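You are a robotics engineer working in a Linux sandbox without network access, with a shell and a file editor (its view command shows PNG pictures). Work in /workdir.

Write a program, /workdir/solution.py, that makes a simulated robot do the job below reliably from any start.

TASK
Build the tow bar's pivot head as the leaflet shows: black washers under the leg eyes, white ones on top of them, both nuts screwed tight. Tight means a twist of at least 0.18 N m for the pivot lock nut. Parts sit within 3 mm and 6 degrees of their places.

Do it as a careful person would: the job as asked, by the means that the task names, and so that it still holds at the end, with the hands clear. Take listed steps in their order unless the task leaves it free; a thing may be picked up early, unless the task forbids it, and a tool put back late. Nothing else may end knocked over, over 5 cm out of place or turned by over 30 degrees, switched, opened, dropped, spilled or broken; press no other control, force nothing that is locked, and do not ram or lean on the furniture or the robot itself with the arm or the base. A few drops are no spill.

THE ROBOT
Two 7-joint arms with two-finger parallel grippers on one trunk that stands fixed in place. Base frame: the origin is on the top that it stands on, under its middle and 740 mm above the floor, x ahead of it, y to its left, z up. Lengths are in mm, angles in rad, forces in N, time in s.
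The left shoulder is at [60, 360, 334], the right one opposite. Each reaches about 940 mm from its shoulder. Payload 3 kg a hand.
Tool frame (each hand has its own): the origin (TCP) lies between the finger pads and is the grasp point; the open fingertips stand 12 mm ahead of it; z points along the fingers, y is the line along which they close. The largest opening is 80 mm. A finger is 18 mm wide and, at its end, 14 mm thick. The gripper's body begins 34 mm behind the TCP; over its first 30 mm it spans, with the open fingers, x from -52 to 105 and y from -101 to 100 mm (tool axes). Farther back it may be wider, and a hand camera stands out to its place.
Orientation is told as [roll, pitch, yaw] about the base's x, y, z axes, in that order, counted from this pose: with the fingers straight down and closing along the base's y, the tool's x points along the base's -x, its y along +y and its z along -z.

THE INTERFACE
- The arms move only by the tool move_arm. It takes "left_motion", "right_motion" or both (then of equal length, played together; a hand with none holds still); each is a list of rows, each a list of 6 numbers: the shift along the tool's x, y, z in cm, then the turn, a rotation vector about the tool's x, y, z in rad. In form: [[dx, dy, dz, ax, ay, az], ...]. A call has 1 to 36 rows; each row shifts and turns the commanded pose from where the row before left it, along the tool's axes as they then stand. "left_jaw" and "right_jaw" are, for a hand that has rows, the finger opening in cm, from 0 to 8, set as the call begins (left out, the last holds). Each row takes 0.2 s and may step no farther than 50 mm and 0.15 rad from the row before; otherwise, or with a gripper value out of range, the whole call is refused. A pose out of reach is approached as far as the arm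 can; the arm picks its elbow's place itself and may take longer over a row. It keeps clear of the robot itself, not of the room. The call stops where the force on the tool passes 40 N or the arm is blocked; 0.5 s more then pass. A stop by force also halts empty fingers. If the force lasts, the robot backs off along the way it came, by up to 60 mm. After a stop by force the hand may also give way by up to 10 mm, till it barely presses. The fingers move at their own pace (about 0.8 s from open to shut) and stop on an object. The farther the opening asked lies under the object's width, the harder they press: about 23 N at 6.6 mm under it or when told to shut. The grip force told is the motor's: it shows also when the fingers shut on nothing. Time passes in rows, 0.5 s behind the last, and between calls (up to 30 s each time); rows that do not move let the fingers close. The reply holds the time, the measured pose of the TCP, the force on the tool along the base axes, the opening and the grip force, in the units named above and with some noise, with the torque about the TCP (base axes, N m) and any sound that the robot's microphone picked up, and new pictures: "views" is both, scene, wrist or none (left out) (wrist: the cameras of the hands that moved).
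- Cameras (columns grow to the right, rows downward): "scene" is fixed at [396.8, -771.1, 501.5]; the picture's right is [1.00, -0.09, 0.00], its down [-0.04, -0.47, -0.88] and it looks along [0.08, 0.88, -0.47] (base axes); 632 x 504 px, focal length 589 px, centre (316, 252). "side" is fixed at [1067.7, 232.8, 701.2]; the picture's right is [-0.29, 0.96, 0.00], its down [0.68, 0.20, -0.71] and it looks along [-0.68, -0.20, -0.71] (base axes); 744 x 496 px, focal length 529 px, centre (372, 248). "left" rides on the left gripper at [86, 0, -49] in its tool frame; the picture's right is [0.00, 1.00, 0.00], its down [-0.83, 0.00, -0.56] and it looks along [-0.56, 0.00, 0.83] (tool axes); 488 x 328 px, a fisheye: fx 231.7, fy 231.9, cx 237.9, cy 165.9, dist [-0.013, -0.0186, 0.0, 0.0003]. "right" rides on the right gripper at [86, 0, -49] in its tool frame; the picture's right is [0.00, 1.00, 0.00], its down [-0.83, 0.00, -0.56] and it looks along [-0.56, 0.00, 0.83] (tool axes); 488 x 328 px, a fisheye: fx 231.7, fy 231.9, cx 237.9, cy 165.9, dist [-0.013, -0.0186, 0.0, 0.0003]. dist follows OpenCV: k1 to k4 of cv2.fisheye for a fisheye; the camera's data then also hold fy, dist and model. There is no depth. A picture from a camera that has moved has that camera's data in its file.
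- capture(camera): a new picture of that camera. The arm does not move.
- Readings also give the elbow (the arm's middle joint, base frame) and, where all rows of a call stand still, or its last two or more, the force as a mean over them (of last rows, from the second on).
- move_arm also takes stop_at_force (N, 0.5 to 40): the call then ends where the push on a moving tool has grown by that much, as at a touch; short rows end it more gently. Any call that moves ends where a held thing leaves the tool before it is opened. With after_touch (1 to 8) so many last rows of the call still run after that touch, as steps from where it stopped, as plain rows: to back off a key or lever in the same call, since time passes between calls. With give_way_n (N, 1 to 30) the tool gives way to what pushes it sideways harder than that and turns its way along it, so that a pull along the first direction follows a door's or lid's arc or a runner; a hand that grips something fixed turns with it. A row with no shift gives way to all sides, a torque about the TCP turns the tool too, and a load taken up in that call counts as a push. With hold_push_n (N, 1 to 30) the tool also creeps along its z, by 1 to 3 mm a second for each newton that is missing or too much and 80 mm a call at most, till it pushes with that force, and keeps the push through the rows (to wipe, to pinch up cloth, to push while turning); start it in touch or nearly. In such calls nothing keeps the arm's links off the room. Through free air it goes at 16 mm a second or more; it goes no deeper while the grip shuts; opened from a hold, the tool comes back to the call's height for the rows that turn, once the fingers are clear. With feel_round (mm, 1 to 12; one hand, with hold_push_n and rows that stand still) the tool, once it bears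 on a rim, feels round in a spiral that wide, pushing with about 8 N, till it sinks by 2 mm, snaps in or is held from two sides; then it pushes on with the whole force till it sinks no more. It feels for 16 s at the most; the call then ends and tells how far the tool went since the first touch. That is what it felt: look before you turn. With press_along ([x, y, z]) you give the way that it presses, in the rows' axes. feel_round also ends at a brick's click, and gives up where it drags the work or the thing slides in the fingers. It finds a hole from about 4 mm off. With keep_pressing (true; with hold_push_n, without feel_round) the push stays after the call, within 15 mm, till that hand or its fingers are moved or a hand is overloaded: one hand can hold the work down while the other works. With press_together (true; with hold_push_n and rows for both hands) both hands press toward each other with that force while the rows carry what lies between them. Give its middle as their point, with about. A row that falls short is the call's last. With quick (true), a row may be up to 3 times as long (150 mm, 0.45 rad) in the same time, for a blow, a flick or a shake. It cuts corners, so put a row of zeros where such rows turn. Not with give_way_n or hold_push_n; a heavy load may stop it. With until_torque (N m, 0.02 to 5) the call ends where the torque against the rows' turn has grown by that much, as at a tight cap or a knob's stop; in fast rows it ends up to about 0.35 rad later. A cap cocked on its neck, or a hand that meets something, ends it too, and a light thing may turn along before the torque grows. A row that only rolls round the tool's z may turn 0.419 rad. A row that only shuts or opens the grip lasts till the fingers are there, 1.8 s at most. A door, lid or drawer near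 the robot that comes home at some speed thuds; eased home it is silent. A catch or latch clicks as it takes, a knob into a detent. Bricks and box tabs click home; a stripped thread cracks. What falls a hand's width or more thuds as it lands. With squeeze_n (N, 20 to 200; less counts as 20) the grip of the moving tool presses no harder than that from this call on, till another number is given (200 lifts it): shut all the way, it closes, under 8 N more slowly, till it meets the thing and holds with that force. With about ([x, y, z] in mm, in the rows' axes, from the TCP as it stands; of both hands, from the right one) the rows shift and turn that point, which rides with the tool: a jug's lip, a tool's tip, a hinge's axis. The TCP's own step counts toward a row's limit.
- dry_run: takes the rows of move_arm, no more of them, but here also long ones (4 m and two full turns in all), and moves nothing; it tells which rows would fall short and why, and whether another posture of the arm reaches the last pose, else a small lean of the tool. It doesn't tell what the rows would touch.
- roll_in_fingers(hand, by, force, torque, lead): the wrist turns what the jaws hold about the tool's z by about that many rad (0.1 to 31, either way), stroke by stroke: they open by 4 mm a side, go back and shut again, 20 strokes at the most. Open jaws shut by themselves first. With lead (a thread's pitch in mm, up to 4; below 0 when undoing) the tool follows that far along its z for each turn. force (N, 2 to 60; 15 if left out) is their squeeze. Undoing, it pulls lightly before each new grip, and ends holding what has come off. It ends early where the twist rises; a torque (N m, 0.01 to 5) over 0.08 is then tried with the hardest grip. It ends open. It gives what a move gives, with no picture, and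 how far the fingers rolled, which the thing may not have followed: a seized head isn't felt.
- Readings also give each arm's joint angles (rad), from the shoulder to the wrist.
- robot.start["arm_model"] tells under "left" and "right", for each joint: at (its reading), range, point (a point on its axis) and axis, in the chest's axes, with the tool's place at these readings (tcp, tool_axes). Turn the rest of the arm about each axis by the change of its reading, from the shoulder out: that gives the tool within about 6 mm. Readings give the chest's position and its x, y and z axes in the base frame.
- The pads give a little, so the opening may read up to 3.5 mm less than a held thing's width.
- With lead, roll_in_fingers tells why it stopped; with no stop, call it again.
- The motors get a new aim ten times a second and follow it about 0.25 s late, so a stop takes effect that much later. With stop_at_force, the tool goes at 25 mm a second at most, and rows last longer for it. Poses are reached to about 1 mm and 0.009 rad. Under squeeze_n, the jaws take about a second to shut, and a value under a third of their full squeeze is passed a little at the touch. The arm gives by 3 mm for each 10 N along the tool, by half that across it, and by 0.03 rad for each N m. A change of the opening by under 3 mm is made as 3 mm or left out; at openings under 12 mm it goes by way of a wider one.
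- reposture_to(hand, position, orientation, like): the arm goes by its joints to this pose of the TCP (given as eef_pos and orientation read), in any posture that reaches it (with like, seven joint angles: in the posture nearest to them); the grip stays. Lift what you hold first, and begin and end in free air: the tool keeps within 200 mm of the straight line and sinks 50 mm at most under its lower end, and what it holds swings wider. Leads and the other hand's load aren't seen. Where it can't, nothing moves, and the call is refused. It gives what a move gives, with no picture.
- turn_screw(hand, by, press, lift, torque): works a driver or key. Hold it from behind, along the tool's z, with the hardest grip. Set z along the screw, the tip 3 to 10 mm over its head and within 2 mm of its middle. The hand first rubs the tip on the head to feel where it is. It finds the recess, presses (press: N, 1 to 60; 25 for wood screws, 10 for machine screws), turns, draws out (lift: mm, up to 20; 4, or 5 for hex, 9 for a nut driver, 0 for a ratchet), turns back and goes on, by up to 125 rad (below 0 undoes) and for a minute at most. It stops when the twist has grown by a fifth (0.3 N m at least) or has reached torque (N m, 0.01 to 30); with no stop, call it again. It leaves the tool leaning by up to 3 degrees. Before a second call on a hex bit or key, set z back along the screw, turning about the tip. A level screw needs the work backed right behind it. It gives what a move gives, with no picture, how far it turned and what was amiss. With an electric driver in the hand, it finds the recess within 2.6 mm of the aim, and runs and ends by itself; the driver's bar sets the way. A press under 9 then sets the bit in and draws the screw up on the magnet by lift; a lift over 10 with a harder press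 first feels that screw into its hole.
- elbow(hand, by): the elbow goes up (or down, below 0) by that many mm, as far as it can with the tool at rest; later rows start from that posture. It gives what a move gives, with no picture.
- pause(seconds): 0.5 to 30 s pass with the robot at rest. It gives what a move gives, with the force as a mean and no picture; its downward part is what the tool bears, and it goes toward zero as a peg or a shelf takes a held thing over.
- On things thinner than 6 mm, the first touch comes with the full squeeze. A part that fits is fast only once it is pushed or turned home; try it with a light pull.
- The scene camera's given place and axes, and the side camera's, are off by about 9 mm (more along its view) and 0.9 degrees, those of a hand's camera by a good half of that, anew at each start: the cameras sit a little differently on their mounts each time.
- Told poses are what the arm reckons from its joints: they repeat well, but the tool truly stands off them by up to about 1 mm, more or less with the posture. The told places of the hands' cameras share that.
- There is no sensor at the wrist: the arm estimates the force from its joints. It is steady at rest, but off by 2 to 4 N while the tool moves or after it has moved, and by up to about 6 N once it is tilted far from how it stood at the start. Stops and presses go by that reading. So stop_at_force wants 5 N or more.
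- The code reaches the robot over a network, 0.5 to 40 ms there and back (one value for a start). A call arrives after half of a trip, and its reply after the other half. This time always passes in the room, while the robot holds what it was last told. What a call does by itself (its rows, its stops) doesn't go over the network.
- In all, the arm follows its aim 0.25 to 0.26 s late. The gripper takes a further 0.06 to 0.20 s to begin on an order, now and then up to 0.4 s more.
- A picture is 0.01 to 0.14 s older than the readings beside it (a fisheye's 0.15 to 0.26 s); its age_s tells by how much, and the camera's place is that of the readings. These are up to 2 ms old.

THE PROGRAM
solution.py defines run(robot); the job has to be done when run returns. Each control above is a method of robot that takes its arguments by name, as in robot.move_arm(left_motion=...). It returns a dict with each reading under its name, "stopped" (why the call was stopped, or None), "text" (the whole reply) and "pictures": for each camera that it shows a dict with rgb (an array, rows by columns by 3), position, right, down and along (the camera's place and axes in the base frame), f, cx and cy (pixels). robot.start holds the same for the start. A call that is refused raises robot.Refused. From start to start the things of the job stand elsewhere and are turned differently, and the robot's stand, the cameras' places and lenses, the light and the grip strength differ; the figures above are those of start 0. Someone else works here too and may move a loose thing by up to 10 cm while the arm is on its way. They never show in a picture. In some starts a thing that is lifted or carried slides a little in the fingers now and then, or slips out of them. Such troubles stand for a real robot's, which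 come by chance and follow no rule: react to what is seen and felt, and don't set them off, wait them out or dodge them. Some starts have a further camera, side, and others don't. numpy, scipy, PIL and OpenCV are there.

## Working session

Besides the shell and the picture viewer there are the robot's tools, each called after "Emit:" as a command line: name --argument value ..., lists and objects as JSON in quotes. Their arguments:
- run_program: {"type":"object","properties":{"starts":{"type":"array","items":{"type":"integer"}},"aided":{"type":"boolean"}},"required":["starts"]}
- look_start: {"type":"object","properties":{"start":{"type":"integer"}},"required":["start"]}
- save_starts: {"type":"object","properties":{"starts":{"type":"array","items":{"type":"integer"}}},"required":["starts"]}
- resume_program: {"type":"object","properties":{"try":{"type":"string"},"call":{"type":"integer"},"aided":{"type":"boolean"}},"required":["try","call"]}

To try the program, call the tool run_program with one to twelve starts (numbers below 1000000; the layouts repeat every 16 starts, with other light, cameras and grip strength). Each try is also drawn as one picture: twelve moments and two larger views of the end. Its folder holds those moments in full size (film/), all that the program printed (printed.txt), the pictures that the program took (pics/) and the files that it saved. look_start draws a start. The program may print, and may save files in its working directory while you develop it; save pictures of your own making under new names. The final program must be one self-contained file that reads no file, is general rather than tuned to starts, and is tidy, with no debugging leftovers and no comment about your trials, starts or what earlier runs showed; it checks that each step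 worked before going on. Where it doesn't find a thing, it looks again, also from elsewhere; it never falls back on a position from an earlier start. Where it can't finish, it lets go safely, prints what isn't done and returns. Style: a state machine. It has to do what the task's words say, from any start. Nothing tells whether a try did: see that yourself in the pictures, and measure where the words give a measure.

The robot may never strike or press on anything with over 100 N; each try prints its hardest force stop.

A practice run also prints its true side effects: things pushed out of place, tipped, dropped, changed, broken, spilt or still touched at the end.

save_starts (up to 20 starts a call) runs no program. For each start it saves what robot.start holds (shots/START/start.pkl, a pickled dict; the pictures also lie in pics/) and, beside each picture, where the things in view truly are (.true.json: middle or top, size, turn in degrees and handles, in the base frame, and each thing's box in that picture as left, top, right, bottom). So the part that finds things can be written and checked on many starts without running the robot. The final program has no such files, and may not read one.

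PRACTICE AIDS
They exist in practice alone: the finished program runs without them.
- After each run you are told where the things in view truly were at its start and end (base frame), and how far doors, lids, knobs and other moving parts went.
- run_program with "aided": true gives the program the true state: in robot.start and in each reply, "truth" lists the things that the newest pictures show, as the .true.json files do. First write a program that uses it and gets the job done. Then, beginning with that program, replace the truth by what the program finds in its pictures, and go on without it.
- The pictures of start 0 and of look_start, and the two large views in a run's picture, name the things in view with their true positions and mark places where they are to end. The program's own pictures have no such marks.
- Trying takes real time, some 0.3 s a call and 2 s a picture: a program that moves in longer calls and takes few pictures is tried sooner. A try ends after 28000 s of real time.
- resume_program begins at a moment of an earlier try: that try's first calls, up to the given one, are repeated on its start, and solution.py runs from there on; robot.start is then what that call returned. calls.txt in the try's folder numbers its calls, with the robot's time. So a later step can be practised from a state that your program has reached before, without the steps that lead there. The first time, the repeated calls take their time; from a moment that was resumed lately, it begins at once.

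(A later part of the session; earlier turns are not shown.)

View /workdir/tmp/leaf.png

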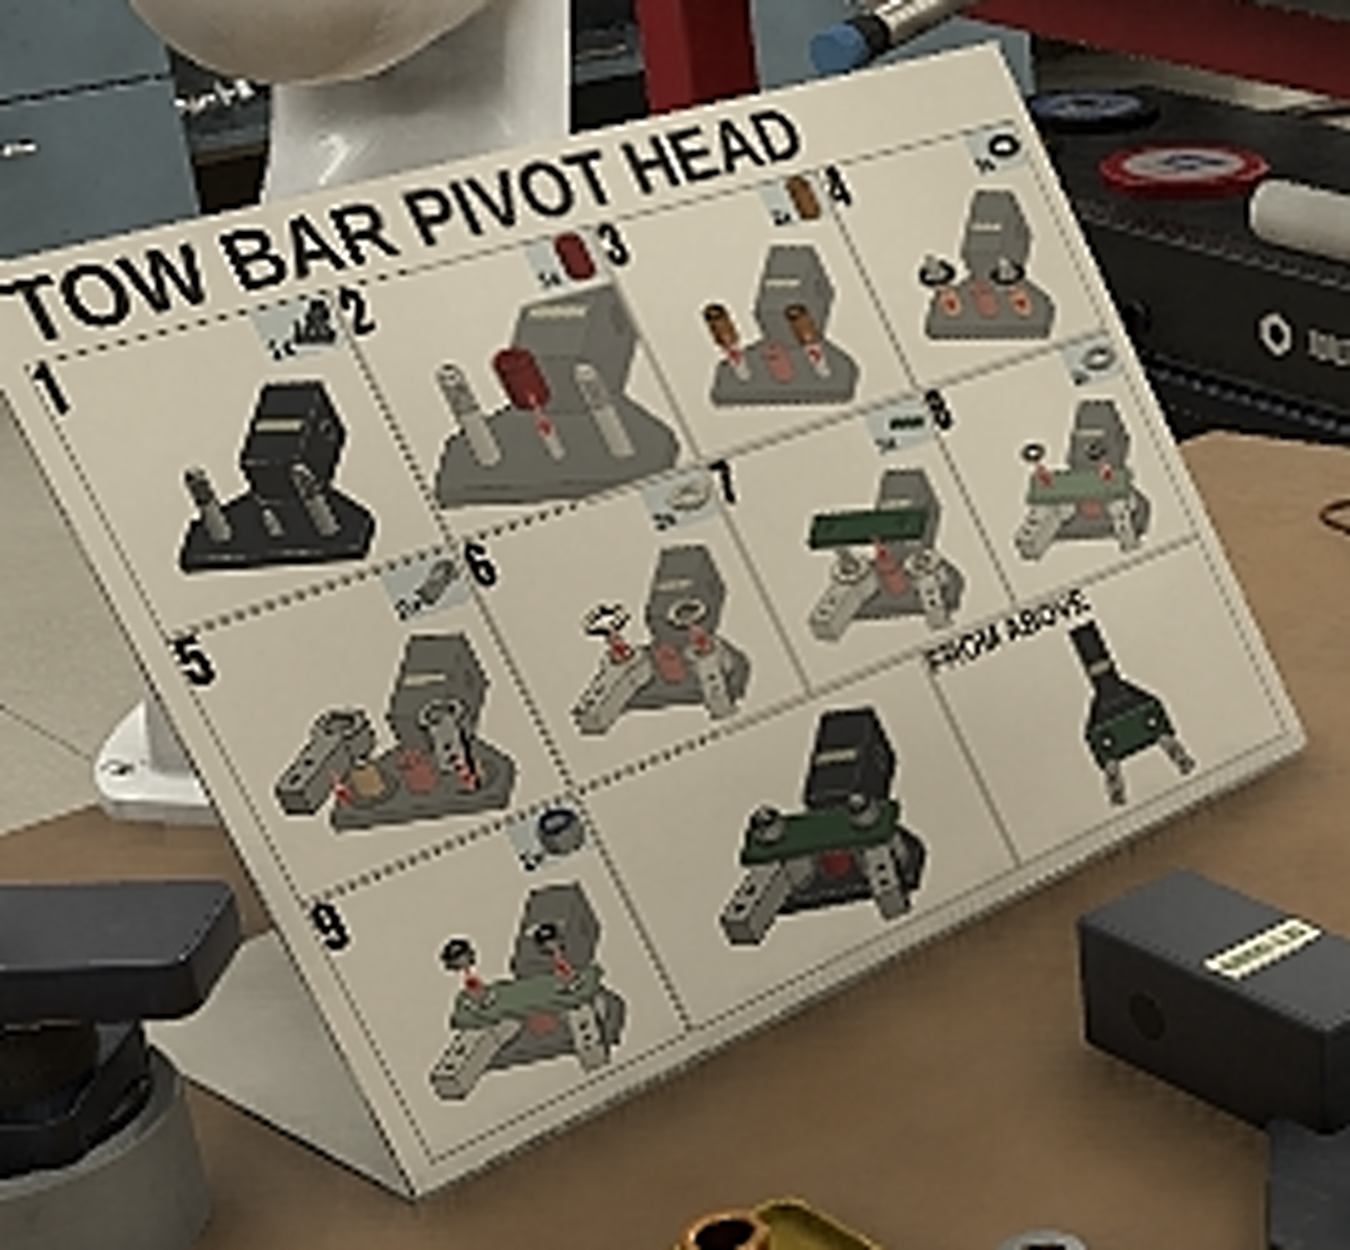

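View /workdir/tmp/m_scene0.png

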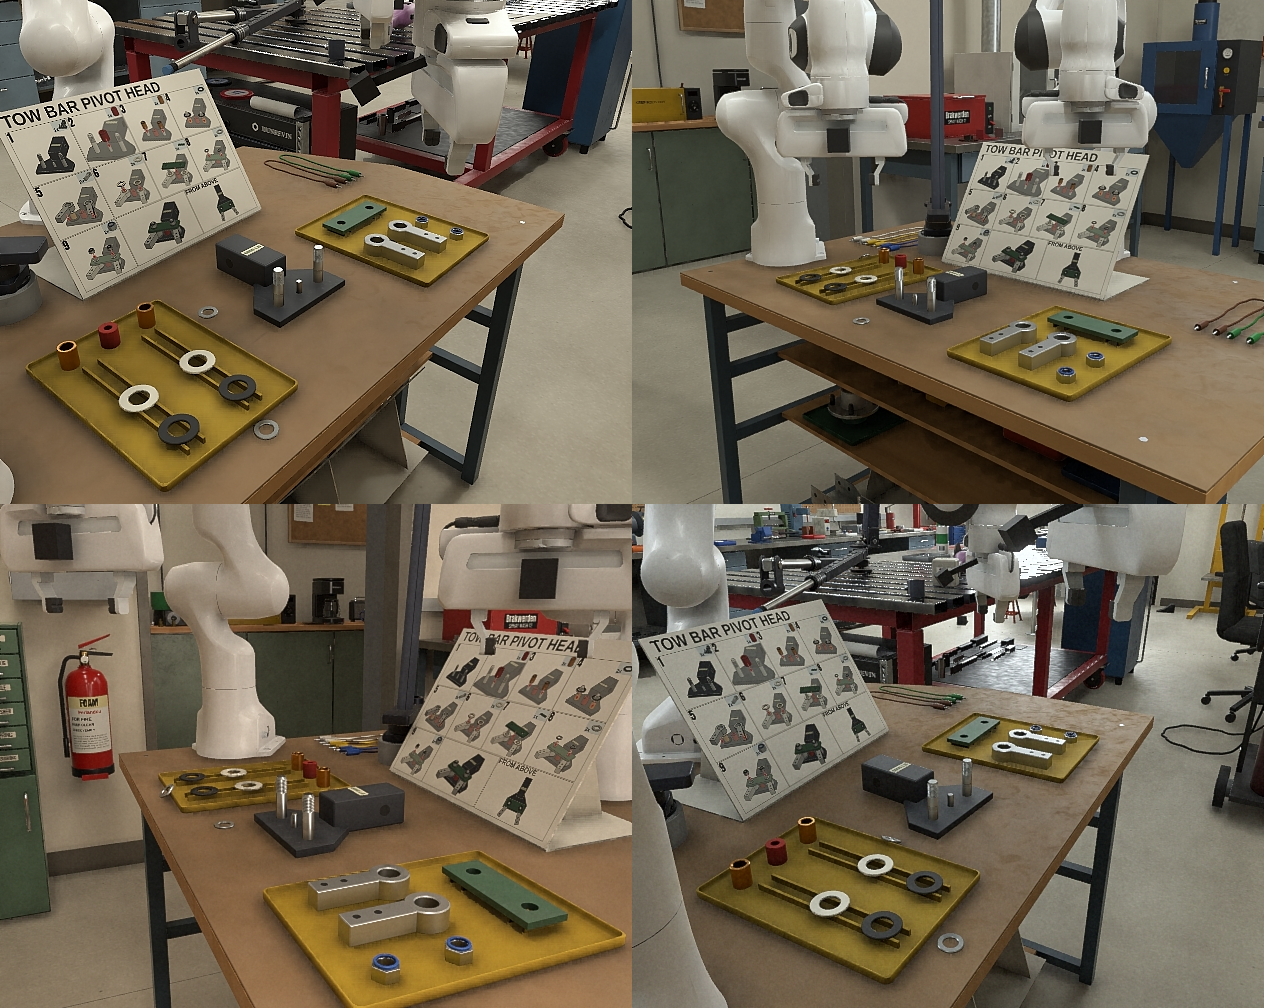

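View /workdir/tmp/m_scene1.png

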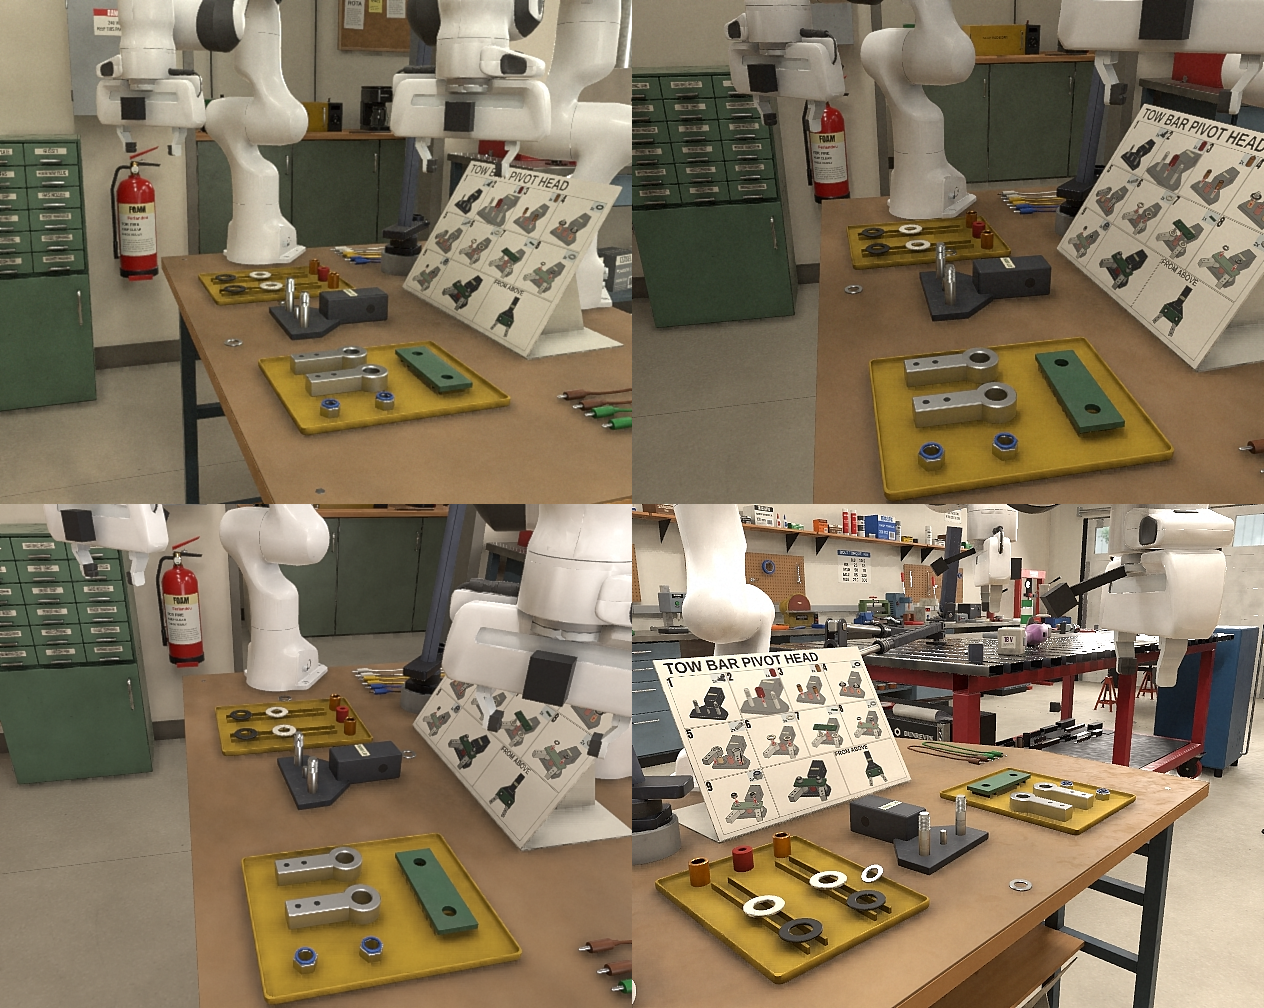

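View /workdir/tmp/m_scene2.png

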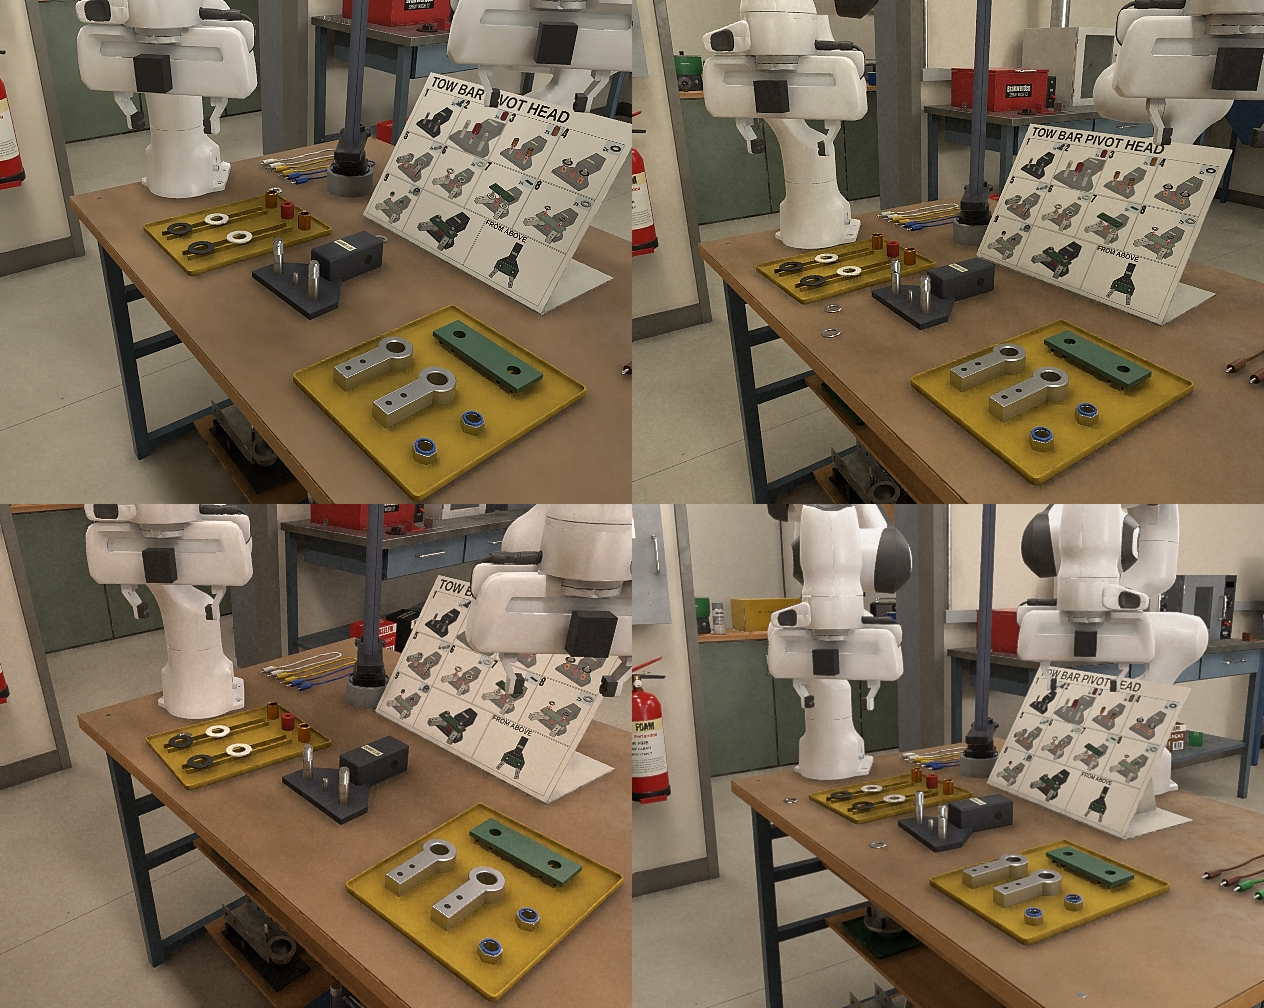

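View /workdir/tmp/m_scene3.png

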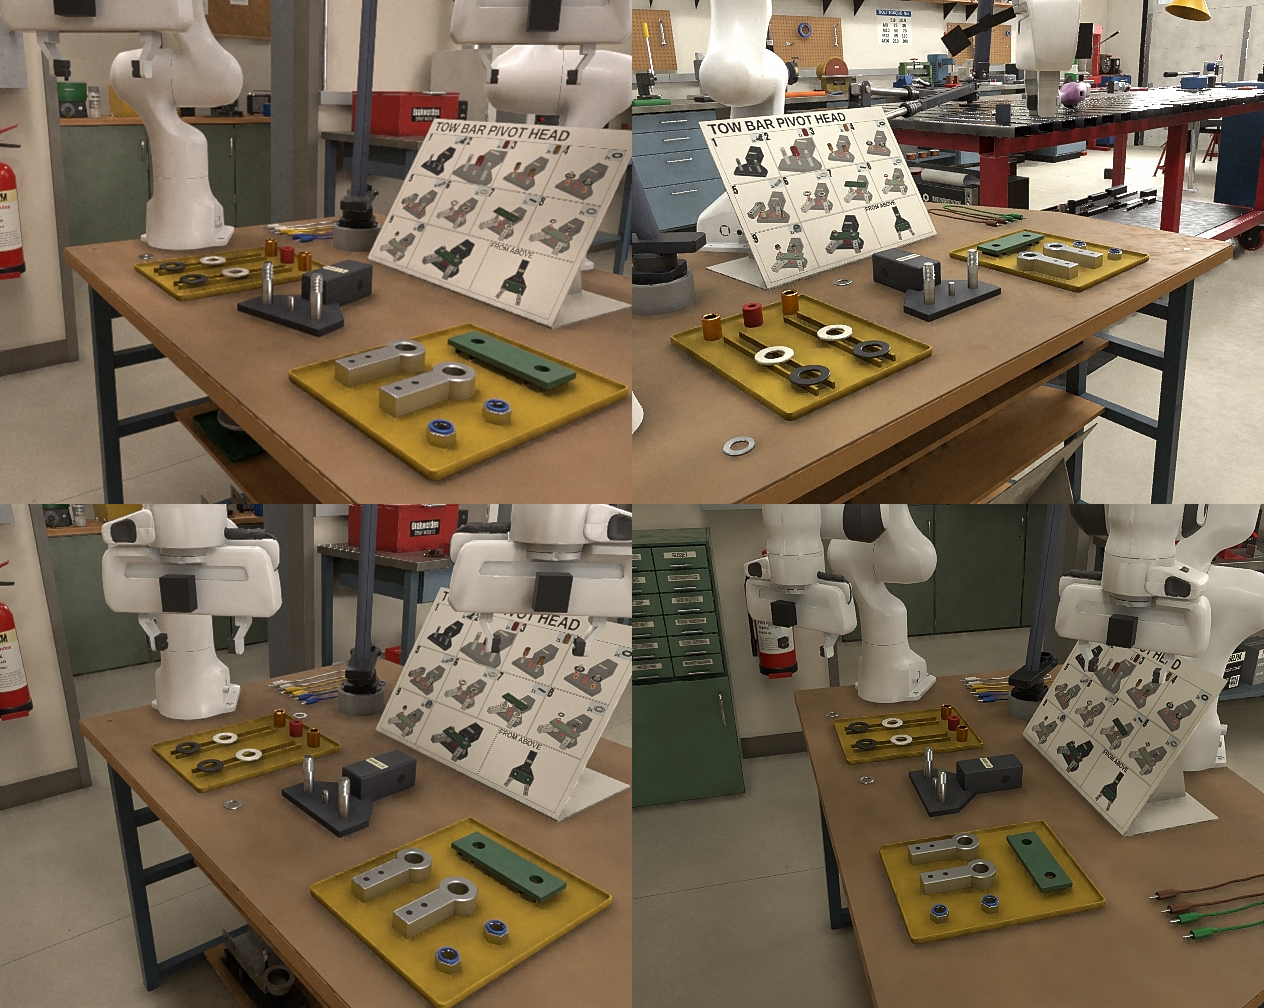

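```bash
cd /workdir; cat > tmp/tab.py <<'E'
import json,glob,pickle,numpy as np
for i in range(16):
    th={}
    for f in glob.glob(f'shots/{i}/pics/*.true.json'):
        for t in json.load(open(f))['things']:
            th[(t['name'],tuple(t['centre']))]=t
    s=pickle.load(open(f'shots/{i}/start.pkl','rb'))
    print('== ',i,s['left_eef_pos'],s['right_eef_pos'],s['chest position'],[ (c,round(p['f'])) for c,p in s['pictures'].items()], s['pictures']['scene']['position'])
    out={}
    for k in sorted(th):
        t=th[k]; out.setdefault(k[0],[]).append(f"({int(t['centre'][0])},{int(t['centre'][1])},{int(t['centre'][2])}|{int(t['yaw'])}"+(f" T{t['tilt']}" if t['tilt'] else '')+')')
    print('  '+'; '.join(k.split()[-2][:3]+k.split()[-1][:4]+k[0]+''.join(v) for k,v in out.items()))
E
python3 tmp/tab.py
```

```text
==  0 [586.9, 298.3, 344.7] [593.6, -160.0, 297.5] [0.0, -0.0, 334.1] [('scene', 589), ('right', 232), ('left', 232), ('side', 529)] [ 396.8 -771.1  501.5]
  thrwashb(290,-283,15|45)(354,-219,15|45); legbumpl(177,-106,18|45); legeyel(614,110,16|45)(668,164,16|45); bolwashp(304,-35,2|-50)(388,-278,2|96); pivbushp(134,-148,20|45)(219,-64,20|45); legtrayp(629,191,7|45); locnutp(696,229,12|45)(749,176,12|45); baryoket(396,43,37|45); thrwashw(237,-230,15|45)(301,-166,15|45); topplaty(569,251,17|45)
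==  1 [506.6, 238.1, 270.4] [546.1, -149.9, 263.4] [-0.2, -0.1, 334.2] [('scene', 692), ('right', 232), ('left', 232), ('side', 519)] [1634.6  -12.4  424.6]
  thrwashb(263,-266,15|42)(329,-205,15|42); legbumpl(158,-84,18|42); legeyel(614,110,16|45)(668,164,16|45); bolwashp(90,-173,10|-5 T40)(492,-138,2|-130); pivbushp(113,-125,20|42)(202,-44,20|42); legtrayp(629,191,7|45); locnutp(696,229,12|45)(749,176,12|45); baryoket(392,6,37|42); thrwashw(212,-211,15|42)(279,-150,15|42); topplaty(569,251,17|45)
==  2 [527.3, 263.9, 275.3] [624.9, -224.6, 314.5] [-0.1, -0.1, 334.0] [('scene', 639), ('right', 232), ('left', 232), ('side', 524)] [1226.6  306.5  315. ]
  thrwashb(305,-300,15|45)(369,-236,15|45); legbumpl(192,-123,18|45); legeyel(614,110,16|45)(668,164,16|45); bolwashp(380,-301,10|-160 T41)(465,-145,2|-162); pivbushp(149,-166,20|45)(234,-81,20|45); legtrayp(629,191,7|45); locnutp(696,229,12|45)(749,176,12|45); baryoket(411,9,37|47); thrwashw(252,-247,15|45)(316,-183,15|45); topplaty(569,251,17|45)
==  3 [600.3, 262.4, 254.0] [538.7, -239.4, 352.5] [-0.2, -0.0, 334.1] [('scene', 570), ('right', 232), ('left', 232), ('side', 681)] [ 237.1 -773.8  432. ]
  thrwashb(290,-283,15|45)(354,-219,15|45); legbumpl(177,-106,18|45); legeyel(614,110,16|45)(668,164,16|45); bolwashp(332,-101,9|-36 T31)(360,-316,2|-1); pivbushp(134,-148,20|45)(219,-64,20|45); legtrayp(629,191,7|45); locnutp(696,229,12|45)(749,176,12|45); baryoket(396,18,37|40); thrwashw(237,-230,15|45)(301,-166,15|45); topplaty(569,251,17|45)
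==  4 [587.4, 286.9, 311.0] [565.7, -248.5, 309.2] [-0.0, -0.0, 334.0] [('scene', 692), ('right', 232), ('left', 232), ('side', 514)] [1486.9  535.2  401.3]
  thrwashb(295,-290,15|46)(357,-225,15|46); legbumpl(178,-116,18|46); legeyel(614,110,16|45)(668,164,16|45); bolwashp(360,-107,2|167)(587,-78,2|-159); pivbushp(137,-159,20|46)(220,-73,20|46); legtrayp(629,191,7|45); locnutp(696,229,12|45)(749,176,12|45); baryoket(406,15,37|45); thrwashw(241,-238,15|46)(303,-173,15|46); topplaty(569,251,17|45)
==  5 [553.3, 283.2, 350.6] [490.2, -271.0, 272.2] [-0.0, -0.1, 334.0] [('scene', 589), ('right', 232), ('left', 232), ('side', 681)] [1083.   416.3  411.3]
  thrwashb(262,-327,15|46)(324,-261,15|46); bulplugb(510,407,7|-135 T90); legbumpl(144,-153,18|46); legeyel(579,75,16|45)(632,128,16|45); bolwashp(250,-153,6|-17)(459,-199,2|-39); pivbushp(103,-196,20|46)(186,-109,20|46); locnutp(660,194,12|45)(713,141,12|45); baryoket(350,-12,37|44); thrwashw(207,-275,15|46)(269,-210,15|46); topplaty(534,216,17|45)
==  6 [601.7, 340.6, 274.9] [576.2, -260.9, 345.3] [0.1, -0.2, 334.0] [('scene', 561), ('right', 232), ('left', 232), ('side', 625)] [1115.6  401.6  493. ]
  thrwashb(290,-283,15|45)(354,-219,15|45); bulplugb(546,443,7|-135 T90); legbumpl(177,-106,18|45); legeyel(614,110,16|45)(668,164,16|45); bolwashp(142,-276,2|73)(231,68,2|-83); pivbushp(134,-148,20|45)(219,-64,20|45); locnutp(696,229,12|45)(749,176,12|45); baryoket(374,8,37|48); thrwashw(237,-230,15|45)(301,-166,15|45); topplaty(569,251,17|45)
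==  7 [542.8, 257.9, 350.1] [625.5, -247.0, 292.2] [0.1, 0.0, 333.8] [('scene', 587), ('right', 232), ('left', 232), ('side', 681)] [ 372.4 -828.3  349.9]
  thrwashb(267,-259,15|42)(333,-198,15|42); legbumpl(162,-77,18|42); legeyel(614,110,16|45)(668,164,16|45); bolwashp(337,-122,12|111 T28)(529,-148,2|38); pivbushp(118,-117,20|42)(206,-36,20|42); legtrayp(629,191,7|45); locnutp(696,229,12|45)(749,176,12|45); baryoket(386,12,37|51); thrwashw(216,-203,15|42)(283,-142,15|42); topplaty(569,251,17|45)
==  8 [553.0, 259.6, 350.6] [571.0, -149.9, 305.2] [-0.2, 0.0, 334.0] [('scene', 613), ('right', 232), ('left', 232), ('side', 643)] [1255.   135.8  519.4]
  thrwashb(290,-278,15|45)(354,-214,15|45); legbumpl(178,-100,18|45); legeyel(614,110,16|45)(668,164,16|45); bolwashp(47,-156,2|-36)(235,86,2|166); pivbushp(135,-142,20|45)(221,-58,20|45); legtrayp(629,191,7|45); locnutp(696,229,12|45)(749,176,12|45); baryoket(389,14,37|48); thrwashw(237,-224,15|45)(301,-161,15|45); topplaty(569,251,17|45)
==  9 [632.8, 290.4, 334.9] [539.8, -194.1, 294.4] [-0.1, -0.1, 333.8] [('scene', 567), ('right', 232), ('left', 232), ('side', 597)] [1242.4  109.1  403.4]
  thrwashb(268,-330,15|47)(330,-263,15|47); legbumpl(148,-157,18|47); legeyel(579,75,16|45)(633,128,16|45); bolwashp(410,-200,2|82)(493,-175,2|-87); pivbushp(108,-201,20|47)(189,-113,20|47); legtrayp(594,156,7|45); locnutp(660,194,12|45)(713,141,12|45); baryoket(339,-24,37|44); thrwashw(213,-279,15|47)(274,-213,15|47); topplaty(534,216,17|45)
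==  10 [624.9, 187.5, 299.3] [455.0, -257.8, 319.0] [0.0, 0.0, 334.1] [('scene', 586), ('right', 232), ('left', 232), ('side', 613)] [1192.9   -7.6  526.8]
  thrwashb(254,-346,15|38)(325,-291,15|38); legbumpl(163,-157,18|38); legeyel(579,75,16|45)(633,128,16|45); bolwashp(207,34,2|-114)(216,-352,6|-171); pivbushp(116,-194,20|38)(211,-120,20|38); legtrayp(594,156,7|45); locnutp(660,194,12|45)(713,141,12|45); baryoket(350,-18,37|43); thrwashw(208,-287,15|38)(279,-232,15|38); topplaty(534,216,17|45)
==  11 [542.7, 230.4, 303.2] [623.5, -135.0, 279.0] [0.1, -0.0, 334.0] [('scene', 692), ('right', 232), ('left', 232), ('side', 681)] [1618.5  213.9  453.2]
  thrwashb(276,-259,15|48)(336,-192,15|48); legbumpl(154,-88,18|48); legeyel(614,110,16|45)(668,164,16|45); bolwashp(293,-368,2|-64)(506,-114,2|6); pivbushp(114,-133,20|48)(194,-44,20|48); legtrayp(629,191,7|45); locnutp(696,229,12|45)(749,176,12|45); baryoket(401,21,37|39); thrwashw(220,-209,15|48)(281,-142,15|48); topplaty(569,251,17|45)
==  12 [457.1, 262.7, 335.3] [638.0, -199.4, 333.3] [0.0, 0.0, 334.0] [('scene', 630), ('right', 232), ('left', 232), ('side', 681)] [1275.9  157.1  317.4]
  thrwashb(290,-283,15|45)(354,-219,15|45); legbumpl(177,-106,18|45); legeyel(614,110,16|45)(668,164,16|45); bolwashp(195,-379,2|-44)(209,39,2|-80); pivbushp(134,-148,20|45)(219,-64,20|45); healeafp(198,250,133|43); locnutp(696,229,12|45)(749,176,12|45); baryoket(396,-1,37|61); thrwashw(237,-230,15|45)(301,-166,15|45); topplaty(569,251,17|45)
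==  13 [616.8, 280.1, 352.9] [554.2, -197.4, 306.8] [0.2, -0.1, 333.9] [('scene', 627), ('right', 232), ('left', 232), ('side', 591)] [ 456.  -915.8  355.8]
  thrwashb(290,-274,15|46)(352,-209,15|46); legbumpl(173,-99,18|46); legeyel(614,110,16|45)(668,164,16|45); bolwashp(245,-391,2|150)(269,81,2|-136); pivbushp(132,-142,20|46)(215,-56,20|46); legtrayp(629,191,7|45); locnutp(696,229,12|45)(749,176,12|45); baryoket(406,30,37|44); thrwashw(236,-222,15|46)(298,-157,15|46); topplaty(569,251,17|45)
==  14 [551.4, 251.6, 301.7] [580.2, -135.9, 295.6] [0.0, 0.0, 334.1] [('scene', 624), ('right', 232), ('left', 232), ('side', 589)] [1267.7  136.   479.6]
  thrwashb(290,-283,15|45)(354,-219,15|45); legbumpl(177,-106,18|45); legeyel(614,110,16|45)(668,164,16|45); bolwashp(71,-120,2|-63)(453,-149,2|-83); pivbushp(134,-148,20|45)(219,-64,20|45); legtrayp(629,191,7|45); locnutp(696,229,12|45)(749,176,12|45); baryoket(396,43,37|45); thrwashw(237,-230,15|45)(301,-166,15|45); topplaty(569,251,17|45)
==  15 [506.8, 332.8, 326.8] [548.1, -195.9, 287.9] [0.0, -0.0, 334.0] [('scene', 692), ('right', 232), ('left', 232), ('side', 681)] [1420.8  545.1  644.8]
  thrwashb(290,-283,15|45)(354,-219,15|45); bulplugb(546,443,7|-135 T90); legbumpl(177,-106,18|45); legeyel(614,110,16|45)(668,164,16|45); bolwashp(239,-394,2|160)(463,-145,2|140); pivbushp(134,-148,20|45)(219,-64,20|45); locnutp(696,229,12|45)(749,176,12|45); baryoket(396,43,37|45); thrwashw(237,-230,15|45)(301,-166,15|45); topplaty(569,251,17|45)
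```

Emit:
look_start --start 7

```text
time: 0.0
left_eef_pos: [542.8, 257.9, 350.1]
left_orientation: [0.0, 0.0, 0.0]
left_contact_force: [0.0, 0.0, 0.0]
left_torque: [0.0, 0.0, 0.0]
left_gripper_width: 79.9
left_grip_force: 0.0
left_joint angles: [0.126, -0.175, 0.08, 2.22, 0.016, 1.096, 0.197]
left_elbow: [85.2, 349.8, 660.0]
right_eef_pos: [625.5, -247.0, 292.2]
right_orientation: [0.0, 0.0, -0.002]
right_contact_force: [0.0, 0.0, 0.0]
right_torque: [0.0, 0.0, 0.0]
right_gripper_width: 79.9
right_grip_force: 0.0
right_joint angles: [0.11, 0.124, 0.089, 2.018, -0.012, 1.0, 0.208]
right_elbow: [179.1, -338.9, 637.0]
chest position: [0.1, 0.0, 333.8]
chest axes: [[1.0, 0.0002, 0.0], [-0.0002, 1.0, 0.0], [0.0, 0.0, 1.0]]
pictures: runs/002_start7/pics/000_scene.png, runs/002_start7/pics/000_right.png, runs/002_start7/pics/000_left.png, runs/002_start7/pics/000_side.png
```

View /workdir/runs/002_start7/pics/000_scene.png

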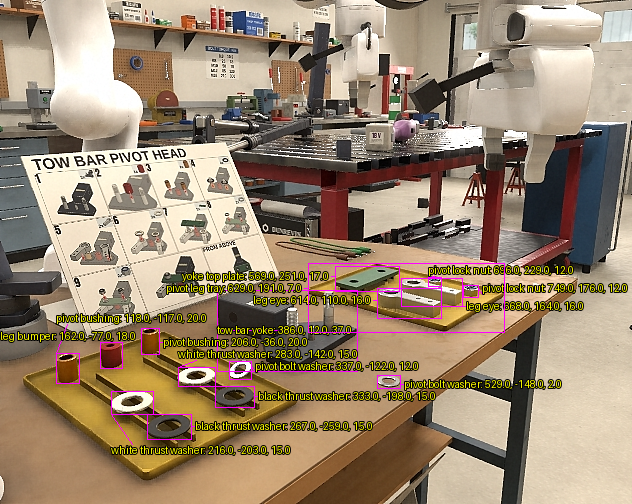

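```bash
cd /workdir; python3 -c "
import cv2, numpy as np
im=cv2.imread('shots/7/pics/000_scene.png')
cv2.imwrite('tmp/a.png',cv2.resize(im[280:490,10:410],None,fx=3.5,fy=3.5,interpolation=cv2.INTER_CUBIC))
im=cv2.imread('shots/7/pics/000_scene.png')
cv2.imwrite('tmp/b.png',cv2.resize(im[130:350,0:300],None,fx=4.5,fy=4.5,interpolation=cv2.INTER_CUBIC))
"; cat shots/12/pics/*.true.json | tr '}' '\n' | grep -i -E "leaf|tray"; cat shots/*/pics/*.true.json | tr '}' '\n' | grep -o '"name": "[^"]*"' | sort | uniq -c
```

```text
, {"name": "pivot head leaflet", "centre": [198.0, 250.0, 133.0], "size": [420.0, 193.0, 265.0], "yaw": 43.0, "tilt": 0, "foot_top_z": [0.0, 265.0], "box": [65, -66, 483, 105]
, {"name": "pivot head leaflet", "centre": [198.0, 250.0, 133.0], "size": [420.0, 193.0, 265.0], "yaw": 43.0, "tilt": 0, "foot_top_z": [0.0, 265.0], "box": [449, 8, 459, 25]
, {"name": "pivot head leaflet", "centre": [198.0, 250.0, 133.0], "size": [420.0, 193.0, 265.0], "yaw": 43.0, "tilt": 0, "foot_top_z": [0.0, 265.0], "box": [368, 119, 632, 330]
, {"name": "pivot head leaflet", "centre": [198.0, 250.0, 133.0], "size": [420.0, 193.0, 265.0], "yaw": 43.0, "tilt": 0, "foot_top_z": [0.0, 265.0], "box": [395, 46, 611, 275]
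    128 "name": "black thrust washer"
     12 "name": "brown bullet plug"
     64 "name": "leg bumper"
    128 "name": "leg eye"
    128 "name": "pivot bolt washer"
    128 "name": "pivot bushing"
      4 "name": "pivot head leaflet"
     48 "name": "pivot leg tray"
    128 "name": "pivot lock nut"
     64 "name": "tow bar yoke"
    128 "name": "white thrust washer"
     64 "name": "yoke top plate"
```

View /workdir/tmp/a.png

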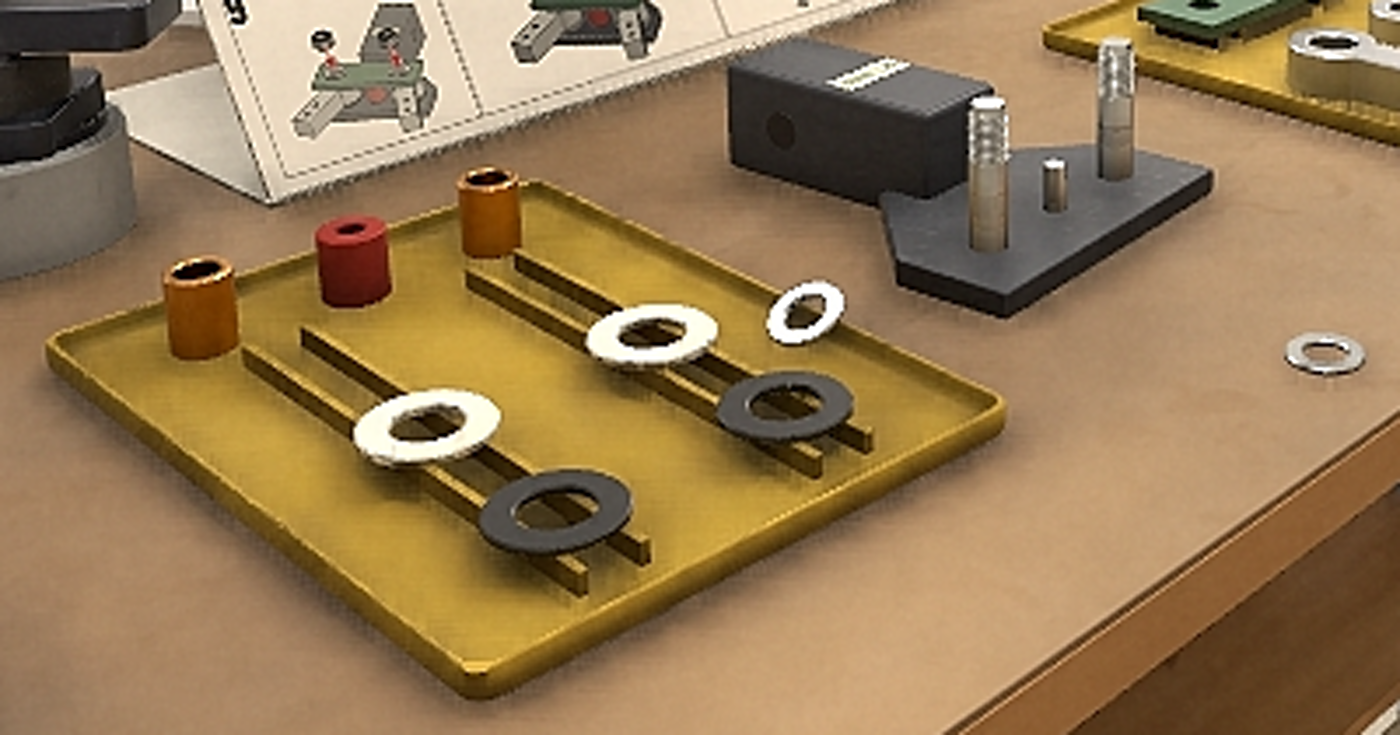

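```bash
mkdir -p /workdir/dev; cd /workdir; cat > dev/xlib.py <<'E'
import numpy as np, cv2, pickle, time
from scipy.spatial.transform import Rotation as Rot
R0=np.diag([-1.,1.,-1.])
def ori(rpy): return Rot.from_euler('xyz',rpy).as_matrix()@R0
def down(yaw,tilt=0.): # tilt>0: fingers lean forward (away from camera)
    return Rot.from_euler('z',np.radians(yaw)).as_matrix()@Rot.from_euler('y',-np.radians(tilt)).as_matrix()@R0
class X:
    def __init__(s,robot):
        s.r=robot; s.last=robot.start; s.log=[]
    def pose(s,h): return np.array(s.last[h+'_eef_pos'],float),ori(s.last[h+'_orientation'])
    def rows(s,h,p,R,step=45.,turn=.14,start=None):
        p0,Ra=start or s.pose(h)
        p=np.array(p,float)
        rv=Rot.from_matrix(Ra.T@R).as_rotvec()
        n=int(max(1,np.ceil(np.linalg.norm(p-p0)/step),np.ceil(np.linalg.norm(rv)/turn)))
        out=[]
        for k in range(n):
            Rk=Ra@Rot.from_rotvec(rv*k/n).as_matrix()
            out.append([float(v) for v in list(Rk.T@(p-p0)/n/10)+list(rv/n)])
        return out
    def go(s,h,p,R=None,jaw=None,step=45.,turn=.14,pad=0,say=True,**kw):
        if R is None: R=s.pose(h)[1]
        rows=s.rows(h,p,R,step,turn)+[[0.]*6]*pad
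        while rows:
            a={h+'_motion':rows[:36]}; rows=rows[36:]
            if jaw is not None: a[h+'_jaw']=jaw/10
            s.last=s.r.move_arm(**a,**kw)
            if s.last['stopped']: break
        if say:
            q,Rq=s.pose(h)
            print(f"t{s.last['time']:.1f} {h} go {np.round(p,1)} err {np.round(q-p,1)} rot {np.round(Rot.from_matrix(Rq@R.T).as_rotvec(),3)} F {s.last[h+'_contact_force']} T {s.last[h+'_torque']} w {s.last[h+'_gripper_width']} g {s.last[h+'_grip_force']} stop {s.last['stopped']}")
        return s.last
    def shot(s,cam,tag=''):
        r=s.r.capture(camera=cam)
        s.log.append((tag,cam,r))
        return r
    def save(s): pickle.dump(s.log,open('log.pkl','wb'))
E
cat > dev/e1.py <<'E'
def run(robot):
    x=X(robot)
    try:
        print([m for m in dir(robot) if not m.startswith('_')])
        print(robot.start.get('truth'))
        x.go('left',[500,560,380],down(0))
        print(x.last['text'])
        x.go('right',[450,0,300],down(70),pad=2)
        x.go('right',[440,130,260],down(135),pad=2)
        r=x.shot('right','a'); print({k:v for k,v in r.items() if k!='pictures'})
        x.go('right',[405,235,110],down(135,10),pad=2); x.shot('right','leaf1')
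        x.go('right',[385,250,75],down(135,15),pad=2); x.shot('right','leaf2'); x.shot('scene')
        x.go('right',[385,250,120],down(135,15),pad=2)
        x.go('right',[310,180,110],down(135,15),pad=2); x.shot('right','leaf3')
        x.go('right',[230,105,110],down(135,15),pad=2); x.shot('right','leaf4')
        x.go('right',[200,135,190],down(135,15),pad=2); x.shot('right','leaf5')
        x.go('right',[330,270,190],down(135,15),pad=2); x.shot('right','leaf6')
        x.go('right',[400,40,200],down(135),pad=2); x.shot('right','yoke')
        x.go('right',[400,40,130],down(135),pad=2); x.shot('right','yoke')
        x.go('right',[460,50,130],down(45),pad=2); x.shot('right','yoke')
        x.go('right',[460,-20,130],down(-45),pad=2); x.shot('right','yoke')
        x.go('right',[200,-80,130],down(45),pad=2); x.shot('right','bush')
        x.go('right',[330,-190,110],down(45),pad=2); x.shot('right','wash')
        x.go('right',[670,170,130],down(45),pad=2); x.shot('right','legs')
        x.go('right',[730,220,90],down(45),pad=2); x.shot('right','nuts')
        x.go('right',[590,270,130],down(45),pad=2); x.shot('right','plate')
        for i in range(3): x.go('right',[590,270,130],down(45),pad=2)
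        for i in range(3):
            x.last=robot.move_arm(right_motion=[[0]*6]); print(x.pose('right')[0])
    finally: x.save()
E
cat dev/xlib.py dev/e1.py > solution.py
```

```text
(no output)
```

Emit:
run_program --starts '[0]' --aided true

```text
start 0: the program ran to its end; ended at 45 s after 42 calls; force stops 0; side effects: none; picture: runs/003_start0/film.png
truly, at the start (base frame, mm): tow bar yoke middle [396.0, 43.0, 37.0], turned 45.0 degrees; pivot bushing middle [134.0, -148.0, 20.0], turned 45.0 degrees; black thrust washer middle [290.0, -283.0, 15.0], turned 45.0 degrees; leg eye middle [614.0, 110.0, 16.0], turned 45.0 degrees; white thrust washer middle [237.0, -230.0, 15.0], turned 45.0 degrees; pivot bolt washer middle [388.0, -278.0, 2.0], turned 96.0 degrees; pivot bushing middle [219.0, -64.0, 20.0], turned 45.0 degrees; black thrust washer middle [354.0, -219.0, 15.0], turned 45.0 degrees; leg eye middle [668.0, 164.0, 16.0], turned 45.0 degrees; white thrust washer middle [301.0, -166.0, 15.0], turned 45.0 degrees; pivot bolt washer middle [304.0, -35.0, 2.0], turned -50.0 degrees; leg bumper middle [177.0, -106.0, 18.0], turned 45.0 degrees; yoke top plate middle [569.0, 251.0, 17.0], turned 45.0 degrees; pivot lock nut middle [749.0, 176.0, 12.0], turned 45.0 degrees; pivot lock nut middle [696.0, 229.0, 12.0], turned 45.0 degrees; pivot leg tray middle [629.0, 191.0, 7.0], turned 45.0 degrees
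truly, at the end (base frame, mm): tow bar yoke middle [396.0, 43.0, 37.0], turned 45.0 degrees; pivot bushing middle [134.0, -148.0, 20.0], turned 45.0 degrees; black thrust washer middle [290.0, -283.0, 15.0], turned 45.0 degrees; leg eye middle [614.0, 110.0, 16.0], turned 45.0 degrees; white thrust washer middle [237.0, -230.0, 15.0], turned 45.0 degrees; pivot bolt washer middle [388.0, -278.0, 2.0], turned 96.0 degrees; pivot bushing middle [219.0, -64.0, 20.0], turned 45.0 degrees; black thrust washer middle [354.0, -219.0, 15.0], turned 45.0 degrees; leg eye middle [668.0, 164.0, 16.0], turned 45.0 degrees; white thrust washer middle [301.0, -166.0, 15.0], turned 45.0 degrees; pivot bolt washer middle [304.0, -35.0, 2.0], turned -50.0 degrees; leg bumper middle [177.0, -106.0, 18.0], turned 45.0 degrees; yoke top plate middle [569.0, 251.0, 17.0], turned 45.0 degrees; pivot lock nut middle [749.0, 176.0, 12.0], turned 45.0 degrees; pivot lock nut middle [696.0, 229.0, 12.0], turned 45.0 degrees; pivot leg tray middle [629.0, 191.0, 7.0], turned 45.0 degrees
.06] w 79.9 g 0.0 stop None
t12.7 right go [385 250 120] err [ 0.3  0.3 -0.3] rot [ 0.004  0.004 -0.   ] F [0.3, -0.5, 0.7] T [0.19, 0.0, -0.09] w 79.9 g 0.0 stop None
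t14.2 right go [310 180 110] err [-0.1  0.3  0.5] rot [-0.002  0.002 -0.002] F [-0.5, 0.5, 0.9] T [-0.11, -0.12, -0.01] w 79.9 g 0.2 stop None
t15.8 right go [230 105 110] err [ 0.1 -0.6 -0.3] rot [0.003 0.    0.003] F [-0.4, 0.5, 0.3] T [0.05, -0.1, 0.02] w 79.9 g 0.0 stop None
t17.4 right go [200 135 190] err [-0.1  0.2  0.2] rot [-0.006 -0.001  0.001] F [-0.2, 2.0, -0.3] T [-0.25, -0.16, -0.03] w 79.9 g 0.1 stop None
t19.4 right go [330 270 190] err [ 0.9 -0.4  0.1] rot [-0.001 -0.001 -0.   ] F [-0.2, 2.0, -0.5] T [-0.18, -0.07, 0.01] w 79.9 g 0.2 stop None
t21.6 right go [400  40 200] err [-0.7  0.7 -0.8] rot [ 0.005  0.005 -0.001] F [-0.5, 2.0, 1.0] T [-0.15, 0.0, -0.06] w 79.9 g 0.1 stop None
t23.0 right go [400  40 130] err [ 0.1  0.1 -0.4] rot [ 0.004 -0.004 -0.002] F [-1.2, 0.2, -0.9] T [0.02, -0.14, 0.06] w 79.9 g 0.1 stop None
t26.4 right go [460  50 130] err [-0.1 -0.2 -0.3] rot [-0.007  0.    -0.   ] F [-0.3, 0.8, 0.4] T [-0.09, -0.01, 0.03] w 79.9 g 0.1 stop None
t29.8 right go [460 -20 130] err [0.1 0.2 0.3] rot [-0.001 -0.001 -0.004] F [0.3, -0.5, -0.3] T [0.0, 0.07, 0.05] w 79.9 g 0.0 stop None
t33.2 right go [200 -80 130] err [ 0.1 -0.9 -0.4] rot [0.005 0.001 0.002] F [-0.2, 1.2, -1.6] T [-0.13, -0.01, 0.0] w 79.9 g 0.1 stop None
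t35.0 right go [ 330 -190  110] err [ 0.8 -0.7  0.2] rot [ 0.001 -0.001  0.006] F [-0.8, 0.5, -0.2] T [0.01, -0.06, 0.07] w 79.9 g 0.1 stop None
t39.1 right go [670 170 130] err [-0.3 -1.3 -1.4] rot [ 0.     0.003 -0.001] F [1.6, 1.7, -1.7] T [-0.17, 0.11, 0.0] w 79.9 g 0.1 stop None
t39.9 right go [730 220  90] err [-60.3 -51.3  38.7] rot [ 0.     0.003 -0.001] F [1.7, 1.7, -1.7] T [-0.15, 0.12, 0.02] w 79.9 g 0.0 stop None
t40.7 right go [590 270 130] err [ 58.3 -77.4  -1.2] rot [ 0.     0.003 -0.001] F [0.0, 0.3, -2.1] T [0.03, -0.05, -0.01] w 79.9 g 0.0 stop None
t41.5 right go [590 270 130] err [ 43.5 -61.9  -0.9] rot [ 0.001  0.001 -0.001] F [1.0, -0.1, -0.7] T [0.09, 0.12, 0.13] w 79.9 g 0.0 stop None
t42.3 right go [590 270 130] err [ 36.8 -55.4  -0.2] rot [ 0.     0.003 -0.001] F [0.6, 1.0, -0.1] T [-0.04, 0.02, 0.17] w 79.9 g 0.0 stop None
t43.1 right go [590 270 130] err [ 29.  -48.   -0.4] rot [ 0.     0.003 -0.001] F [1.2, 0.1, 0.5] T [-0.04, 0.12, 0.1] w 79.9 g 0.0 stop None
[619.2 221.9 129.6]
[619.2 221.9 129.6]
[619.2 221.9 129.6]
```

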